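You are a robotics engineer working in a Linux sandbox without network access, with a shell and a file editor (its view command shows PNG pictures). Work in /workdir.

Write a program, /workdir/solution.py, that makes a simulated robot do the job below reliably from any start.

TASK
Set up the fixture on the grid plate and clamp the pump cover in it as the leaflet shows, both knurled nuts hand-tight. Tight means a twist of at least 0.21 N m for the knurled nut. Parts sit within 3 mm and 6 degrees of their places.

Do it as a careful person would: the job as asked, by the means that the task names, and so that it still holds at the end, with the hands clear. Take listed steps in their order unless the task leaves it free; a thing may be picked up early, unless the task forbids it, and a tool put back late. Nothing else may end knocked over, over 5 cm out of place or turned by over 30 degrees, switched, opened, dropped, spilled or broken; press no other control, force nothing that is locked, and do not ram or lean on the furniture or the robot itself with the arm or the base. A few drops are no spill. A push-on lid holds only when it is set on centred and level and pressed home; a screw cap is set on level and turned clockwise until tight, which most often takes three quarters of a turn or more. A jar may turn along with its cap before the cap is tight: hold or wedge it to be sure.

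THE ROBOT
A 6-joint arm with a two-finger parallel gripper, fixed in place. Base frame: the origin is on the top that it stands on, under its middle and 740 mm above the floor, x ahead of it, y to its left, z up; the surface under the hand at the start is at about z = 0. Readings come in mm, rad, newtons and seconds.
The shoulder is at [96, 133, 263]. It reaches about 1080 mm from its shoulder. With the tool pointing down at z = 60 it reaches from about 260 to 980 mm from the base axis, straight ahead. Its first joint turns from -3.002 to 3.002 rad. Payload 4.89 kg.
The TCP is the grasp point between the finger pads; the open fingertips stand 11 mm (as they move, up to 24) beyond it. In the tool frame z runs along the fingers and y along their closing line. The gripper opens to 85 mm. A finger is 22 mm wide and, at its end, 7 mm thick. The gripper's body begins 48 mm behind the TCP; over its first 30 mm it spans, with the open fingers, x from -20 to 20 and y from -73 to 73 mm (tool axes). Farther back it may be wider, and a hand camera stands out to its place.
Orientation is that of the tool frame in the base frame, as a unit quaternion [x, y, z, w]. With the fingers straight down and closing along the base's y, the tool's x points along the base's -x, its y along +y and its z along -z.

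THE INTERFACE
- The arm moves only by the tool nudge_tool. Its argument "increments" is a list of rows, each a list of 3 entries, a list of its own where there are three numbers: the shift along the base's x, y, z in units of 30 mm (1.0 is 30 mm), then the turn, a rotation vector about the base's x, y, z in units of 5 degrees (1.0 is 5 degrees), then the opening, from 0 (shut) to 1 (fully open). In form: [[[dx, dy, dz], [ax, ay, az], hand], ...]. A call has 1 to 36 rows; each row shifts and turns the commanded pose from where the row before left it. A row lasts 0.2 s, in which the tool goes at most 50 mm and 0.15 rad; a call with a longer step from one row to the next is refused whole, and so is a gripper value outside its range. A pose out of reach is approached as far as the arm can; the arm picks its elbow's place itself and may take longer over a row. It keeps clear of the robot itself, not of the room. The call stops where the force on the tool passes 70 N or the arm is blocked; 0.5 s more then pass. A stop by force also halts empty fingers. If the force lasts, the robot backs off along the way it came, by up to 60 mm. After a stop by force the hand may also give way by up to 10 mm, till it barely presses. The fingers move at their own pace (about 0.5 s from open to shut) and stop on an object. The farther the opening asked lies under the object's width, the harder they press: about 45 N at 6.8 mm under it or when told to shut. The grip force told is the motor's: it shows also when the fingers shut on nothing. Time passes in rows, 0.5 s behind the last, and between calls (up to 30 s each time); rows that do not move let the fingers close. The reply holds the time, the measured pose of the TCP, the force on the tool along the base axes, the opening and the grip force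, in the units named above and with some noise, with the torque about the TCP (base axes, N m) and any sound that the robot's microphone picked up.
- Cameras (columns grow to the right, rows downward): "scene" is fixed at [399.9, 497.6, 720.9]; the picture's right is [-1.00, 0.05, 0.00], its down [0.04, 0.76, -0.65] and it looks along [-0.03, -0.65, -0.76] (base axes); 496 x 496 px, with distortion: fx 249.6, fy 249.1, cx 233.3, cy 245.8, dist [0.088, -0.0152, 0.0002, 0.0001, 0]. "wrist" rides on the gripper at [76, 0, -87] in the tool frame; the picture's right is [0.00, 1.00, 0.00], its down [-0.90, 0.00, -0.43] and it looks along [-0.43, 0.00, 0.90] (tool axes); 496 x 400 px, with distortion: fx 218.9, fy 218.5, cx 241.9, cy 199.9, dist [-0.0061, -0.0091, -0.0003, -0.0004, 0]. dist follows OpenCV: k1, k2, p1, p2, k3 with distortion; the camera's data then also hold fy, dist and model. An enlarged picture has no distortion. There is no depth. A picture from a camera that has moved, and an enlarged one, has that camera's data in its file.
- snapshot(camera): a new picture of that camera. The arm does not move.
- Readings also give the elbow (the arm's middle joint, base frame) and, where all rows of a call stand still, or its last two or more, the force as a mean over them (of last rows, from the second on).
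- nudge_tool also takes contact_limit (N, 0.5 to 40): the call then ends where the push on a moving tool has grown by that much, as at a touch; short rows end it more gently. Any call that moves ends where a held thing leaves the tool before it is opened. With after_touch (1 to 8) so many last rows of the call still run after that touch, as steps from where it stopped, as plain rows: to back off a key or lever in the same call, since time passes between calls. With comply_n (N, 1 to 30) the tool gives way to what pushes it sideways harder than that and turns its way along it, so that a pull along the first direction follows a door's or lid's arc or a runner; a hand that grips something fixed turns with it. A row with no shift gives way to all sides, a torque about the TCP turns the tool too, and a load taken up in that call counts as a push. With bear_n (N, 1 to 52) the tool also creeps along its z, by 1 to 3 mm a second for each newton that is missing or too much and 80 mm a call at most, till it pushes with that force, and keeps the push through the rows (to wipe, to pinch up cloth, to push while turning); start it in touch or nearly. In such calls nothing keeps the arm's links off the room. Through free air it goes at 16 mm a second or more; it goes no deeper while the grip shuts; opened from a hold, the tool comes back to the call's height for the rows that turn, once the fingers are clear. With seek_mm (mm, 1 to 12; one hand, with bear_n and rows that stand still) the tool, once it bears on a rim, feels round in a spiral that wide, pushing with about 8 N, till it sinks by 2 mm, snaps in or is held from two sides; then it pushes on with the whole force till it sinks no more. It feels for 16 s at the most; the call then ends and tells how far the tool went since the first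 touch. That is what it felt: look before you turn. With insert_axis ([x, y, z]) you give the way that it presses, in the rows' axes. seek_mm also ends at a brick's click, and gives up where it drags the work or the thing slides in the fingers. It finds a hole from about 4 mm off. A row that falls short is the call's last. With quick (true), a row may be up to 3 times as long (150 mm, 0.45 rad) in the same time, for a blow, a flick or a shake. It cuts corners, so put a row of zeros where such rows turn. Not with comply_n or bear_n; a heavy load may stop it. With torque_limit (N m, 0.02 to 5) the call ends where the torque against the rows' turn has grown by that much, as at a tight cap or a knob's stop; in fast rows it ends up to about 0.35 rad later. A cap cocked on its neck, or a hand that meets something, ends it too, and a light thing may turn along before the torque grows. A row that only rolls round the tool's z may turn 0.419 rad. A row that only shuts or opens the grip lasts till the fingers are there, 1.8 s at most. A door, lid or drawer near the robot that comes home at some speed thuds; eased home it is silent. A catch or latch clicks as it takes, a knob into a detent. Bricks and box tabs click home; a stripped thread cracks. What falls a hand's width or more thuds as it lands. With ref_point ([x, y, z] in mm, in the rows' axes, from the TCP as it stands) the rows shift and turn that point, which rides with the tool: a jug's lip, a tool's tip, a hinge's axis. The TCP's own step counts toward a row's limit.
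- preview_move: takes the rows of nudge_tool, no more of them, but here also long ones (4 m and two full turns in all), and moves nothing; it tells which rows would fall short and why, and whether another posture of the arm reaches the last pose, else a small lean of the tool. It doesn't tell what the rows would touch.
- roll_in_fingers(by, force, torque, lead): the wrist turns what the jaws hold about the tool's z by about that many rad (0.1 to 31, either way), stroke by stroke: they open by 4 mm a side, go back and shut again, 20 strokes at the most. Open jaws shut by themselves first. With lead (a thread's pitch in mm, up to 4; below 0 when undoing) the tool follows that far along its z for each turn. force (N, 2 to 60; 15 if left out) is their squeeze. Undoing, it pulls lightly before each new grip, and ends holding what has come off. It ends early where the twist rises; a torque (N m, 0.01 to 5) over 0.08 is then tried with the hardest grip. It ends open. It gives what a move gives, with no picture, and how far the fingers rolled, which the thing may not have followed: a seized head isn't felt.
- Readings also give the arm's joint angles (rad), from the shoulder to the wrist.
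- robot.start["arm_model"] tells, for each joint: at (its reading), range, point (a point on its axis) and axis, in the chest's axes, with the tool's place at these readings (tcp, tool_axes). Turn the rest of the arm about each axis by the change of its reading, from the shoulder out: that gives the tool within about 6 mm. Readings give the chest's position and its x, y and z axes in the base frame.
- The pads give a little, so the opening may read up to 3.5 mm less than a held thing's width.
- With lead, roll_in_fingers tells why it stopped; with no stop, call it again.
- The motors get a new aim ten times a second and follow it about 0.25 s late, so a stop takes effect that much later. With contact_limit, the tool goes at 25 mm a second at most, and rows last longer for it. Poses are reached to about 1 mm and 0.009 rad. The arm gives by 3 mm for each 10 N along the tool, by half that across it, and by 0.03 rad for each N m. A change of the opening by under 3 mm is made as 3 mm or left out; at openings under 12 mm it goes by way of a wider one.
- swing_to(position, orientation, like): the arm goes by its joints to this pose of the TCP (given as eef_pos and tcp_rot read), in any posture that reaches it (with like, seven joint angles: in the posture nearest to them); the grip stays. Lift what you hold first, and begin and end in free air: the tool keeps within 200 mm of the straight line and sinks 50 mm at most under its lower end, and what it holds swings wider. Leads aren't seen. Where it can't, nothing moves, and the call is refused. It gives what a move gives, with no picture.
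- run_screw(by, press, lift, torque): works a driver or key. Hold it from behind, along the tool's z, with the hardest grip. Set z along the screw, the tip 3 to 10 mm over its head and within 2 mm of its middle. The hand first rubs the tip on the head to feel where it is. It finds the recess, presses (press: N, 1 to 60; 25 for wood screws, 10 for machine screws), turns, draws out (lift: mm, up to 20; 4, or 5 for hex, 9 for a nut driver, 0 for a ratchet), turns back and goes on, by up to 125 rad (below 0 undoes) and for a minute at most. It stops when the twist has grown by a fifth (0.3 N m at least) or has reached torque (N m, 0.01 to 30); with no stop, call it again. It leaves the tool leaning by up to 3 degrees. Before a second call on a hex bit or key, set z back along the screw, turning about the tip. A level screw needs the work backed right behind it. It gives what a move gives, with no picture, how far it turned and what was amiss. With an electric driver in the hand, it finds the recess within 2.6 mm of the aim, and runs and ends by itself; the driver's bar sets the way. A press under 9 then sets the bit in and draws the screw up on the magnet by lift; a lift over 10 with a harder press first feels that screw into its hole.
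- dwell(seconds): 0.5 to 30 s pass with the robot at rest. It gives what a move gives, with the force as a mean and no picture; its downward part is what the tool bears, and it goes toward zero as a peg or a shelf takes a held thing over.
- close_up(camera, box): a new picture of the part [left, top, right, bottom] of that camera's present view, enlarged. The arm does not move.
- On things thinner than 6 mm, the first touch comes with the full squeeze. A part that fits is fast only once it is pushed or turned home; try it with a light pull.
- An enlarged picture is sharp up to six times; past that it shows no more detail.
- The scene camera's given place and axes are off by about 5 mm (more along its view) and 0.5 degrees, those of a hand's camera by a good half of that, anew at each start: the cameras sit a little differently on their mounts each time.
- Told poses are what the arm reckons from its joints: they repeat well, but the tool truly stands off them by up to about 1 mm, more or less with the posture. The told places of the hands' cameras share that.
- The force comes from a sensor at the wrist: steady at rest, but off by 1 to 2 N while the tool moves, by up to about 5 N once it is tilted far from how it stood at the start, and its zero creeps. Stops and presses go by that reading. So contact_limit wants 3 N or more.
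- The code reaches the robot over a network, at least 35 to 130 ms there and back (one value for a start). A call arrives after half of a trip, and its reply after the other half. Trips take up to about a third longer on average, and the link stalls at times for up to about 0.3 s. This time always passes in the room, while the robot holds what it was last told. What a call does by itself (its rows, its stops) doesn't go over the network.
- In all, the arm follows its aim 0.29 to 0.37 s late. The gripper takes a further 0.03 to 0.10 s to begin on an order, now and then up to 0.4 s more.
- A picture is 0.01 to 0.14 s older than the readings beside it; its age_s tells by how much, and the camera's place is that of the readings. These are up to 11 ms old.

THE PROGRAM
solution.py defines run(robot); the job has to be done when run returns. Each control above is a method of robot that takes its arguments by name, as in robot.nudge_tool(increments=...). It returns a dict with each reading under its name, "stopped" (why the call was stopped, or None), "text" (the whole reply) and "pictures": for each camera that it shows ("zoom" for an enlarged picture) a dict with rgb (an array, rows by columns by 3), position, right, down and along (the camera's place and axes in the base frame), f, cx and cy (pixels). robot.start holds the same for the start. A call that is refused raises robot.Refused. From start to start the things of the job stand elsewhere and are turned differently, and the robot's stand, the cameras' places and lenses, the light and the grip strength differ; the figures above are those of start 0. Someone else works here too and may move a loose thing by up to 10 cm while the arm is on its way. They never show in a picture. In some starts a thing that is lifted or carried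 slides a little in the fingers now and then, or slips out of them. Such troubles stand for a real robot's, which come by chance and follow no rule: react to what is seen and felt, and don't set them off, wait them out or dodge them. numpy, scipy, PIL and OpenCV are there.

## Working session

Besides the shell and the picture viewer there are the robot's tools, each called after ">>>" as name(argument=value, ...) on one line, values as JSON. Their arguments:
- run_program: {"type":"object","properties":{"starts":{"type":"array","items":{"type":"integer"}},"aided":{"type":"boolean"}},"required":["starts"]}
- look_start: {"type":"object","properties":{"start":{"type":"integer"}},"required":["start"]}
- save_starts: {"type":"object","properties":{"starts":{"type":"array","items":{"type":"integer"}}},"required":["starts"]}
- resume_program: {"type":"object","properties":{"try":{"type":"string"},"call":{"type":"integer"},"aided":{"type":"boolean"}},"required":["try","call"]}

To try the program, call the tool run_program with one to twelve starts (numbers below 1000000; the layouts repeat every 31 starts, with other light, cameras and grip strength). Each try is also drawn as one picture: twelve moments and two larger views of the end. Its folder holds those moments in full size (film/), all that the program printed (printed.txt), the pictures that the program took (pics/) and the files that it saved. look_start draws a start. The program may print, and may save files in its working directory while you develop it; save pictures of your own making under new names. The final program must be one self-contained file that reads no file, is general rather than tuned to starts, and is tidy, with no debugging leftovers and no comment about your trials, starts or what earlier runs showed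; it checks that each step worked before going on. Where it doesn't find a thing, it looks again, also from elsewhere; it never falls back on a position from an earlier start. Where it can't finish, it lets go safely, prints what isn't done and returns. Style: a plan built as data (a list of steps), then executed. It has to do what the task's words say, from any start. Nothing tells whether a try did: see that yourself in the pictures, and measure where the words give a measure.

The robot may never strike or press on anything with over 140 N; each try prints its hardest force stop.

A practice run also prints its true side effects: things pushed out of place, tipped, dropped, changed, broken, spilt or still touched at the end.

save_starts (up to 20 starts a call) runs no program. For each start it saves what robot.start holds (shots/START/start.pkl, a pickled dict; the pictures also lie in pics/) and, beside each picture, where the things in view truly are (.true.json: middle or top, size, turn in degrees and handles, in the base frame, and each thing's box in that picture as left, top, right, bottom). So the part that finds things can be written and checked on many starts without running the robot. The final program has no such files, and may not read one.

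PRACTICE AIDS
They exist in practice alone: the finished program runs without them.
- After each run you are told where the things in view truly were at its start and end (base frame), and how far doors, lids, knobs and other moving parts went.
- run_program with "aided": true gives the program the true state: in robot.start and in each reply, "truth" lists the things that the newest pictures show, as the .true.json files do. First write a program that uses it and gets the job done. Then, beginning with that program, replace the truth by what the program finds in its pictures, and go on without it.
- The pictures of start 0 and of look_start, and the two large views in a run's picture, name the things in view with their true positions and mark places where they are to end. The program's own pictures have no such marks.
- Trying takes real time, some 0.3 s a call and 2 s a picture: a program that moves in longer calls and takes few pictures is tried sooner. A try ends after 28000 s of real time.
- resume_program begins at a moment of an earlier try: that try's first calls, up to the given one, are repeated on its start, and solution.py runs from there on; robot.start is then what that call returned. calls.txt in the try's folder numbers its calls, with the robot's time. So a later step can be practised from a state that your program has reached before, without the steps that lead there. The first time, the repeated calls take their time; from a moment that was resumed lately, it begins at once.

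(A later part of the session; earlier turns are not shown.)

```bash
cd /workdir && md5sum solution.py dev/final_C.py && grep -n -i -E "debug|truth|open\(|pickle|start [0-9]|trial|earlier run" solution.py; sed -n 1,56p solution.py; ls runs/058_start140; for n in 134 135 136 138 158 160 162 181 140 143; do echo $n $(grep -c roll_in_fingers runs/058_start$n/calls.txt) $(tail -1 runs/058_start$n/printed.txt); done
```

```text
7e0e20d849a8a9054c690bf7de381c9a  solution.py
7e0e20d849a8a9054c690bf7de381c9a  dev/final_C.py
"""Set up the pump cover fixture on the grid plate and clamp the cover in it.

Lengths are in mm and angles in rad. A pose is a 4 x 4 matrix. The plate's frame has its
origin in the middle of its top face, x to the right and y to the back as the leaflet draws
it (the labelled side is the front). A part's frame has its origin under its middle, z up.
"""
from collections import Counter, namedtuple
from contextlib import suppress
from functools import cached_property
from itertools import chain, cycle, islice, product
from operator import itemgetter

import cv2
import numpy as np
from scipy.ndimage import map_coordinates
from scipy.optimize import least_squares
from scipy.spatial import KDTree
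from scipy.spatial.transform import Rotation

UP = np.array([0.0, 0.0, 1.0])
DEG = np.pi / 180
first = itemgetter(0)

# ---------------------------------------------------------------- the plan

# seat and yaw: where the part ends up, in the plate's frame.
Step = namedtuple("Step", "action kind seat yaw")

PLAN = [
    Step("fit", "rest pad", (-40, 40, -14), 0),
    Step("fit", "rest pad", (40, -40, -14), 0),
    Step("fit", "locating pin", (40, 40, -14), 0),
    Step("fit", "locating pin", (-40, -40, -14), 0),
    Step("press", "pump cover", (0, 0, 14), 0),
    Step("fit", "heel post", (-120, 0, -14), 0),
    Step("fit", "heel post", (120, 0, -14), 0),
    Step("fit", "clamp strap", (-86, 0, 28), 0),
    Step("fit", "clamp strap", (86, 0, 28), np.pi),
    Step("fit", "thick washer", (-80, 0, 40), 0),
    Step("fit", "thick washer", (80, 0, 40), 0),
    Step("screw", "knurled nut", (-80, 0, 46), 0),
    Step("screw", "knurled nut", (80, 0, 46), 0),
    Step("fit", "datum ball", (120, -40, -14), 0),
]

TIGHT = 0.35  # N m, the twist to which the nuts are turned
ATTEMPTS = 10  # at each step
TIME_ALLOWED = 3000  # s


class Trouble(Exception):
    """A move or a check went wrong; the step can be tried again."""


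# ---------------------------------------------------------------- geometry

calls.txt
film
film.png
pics
printed.txt
solution.py
134 6 The fixture is set up and the cover is clamped.
135 6 The fixture is set up and the cover is clamped.
136 6 The fixture is set up and the cover is clamped.
138 6 The fixture is set up and the cover is clamped.
158 6 The fixture is set up and the cover is clamped.
160 6 The fixture is set up and the cover is clamped.
162 7 The fixture is set up and the cover is clamped.
181 6 The fixture is set up and the cover is clamped.
140 6 The fixture is set up and the cover is clamped.
143 6 The fixture is set up and the cover is clamped.
```

View /workdir/runs/058_start140/film.png

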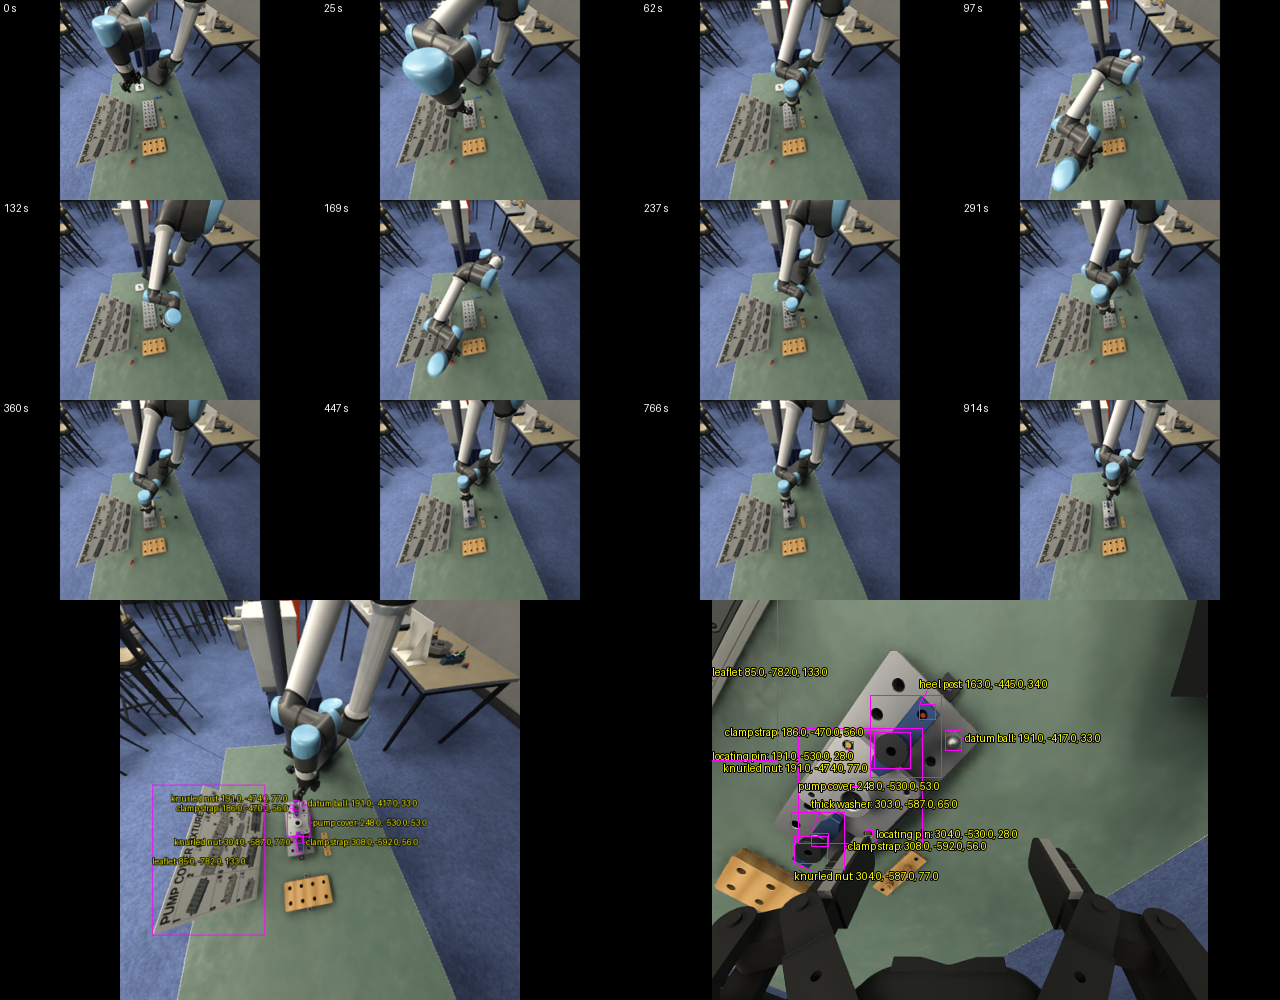

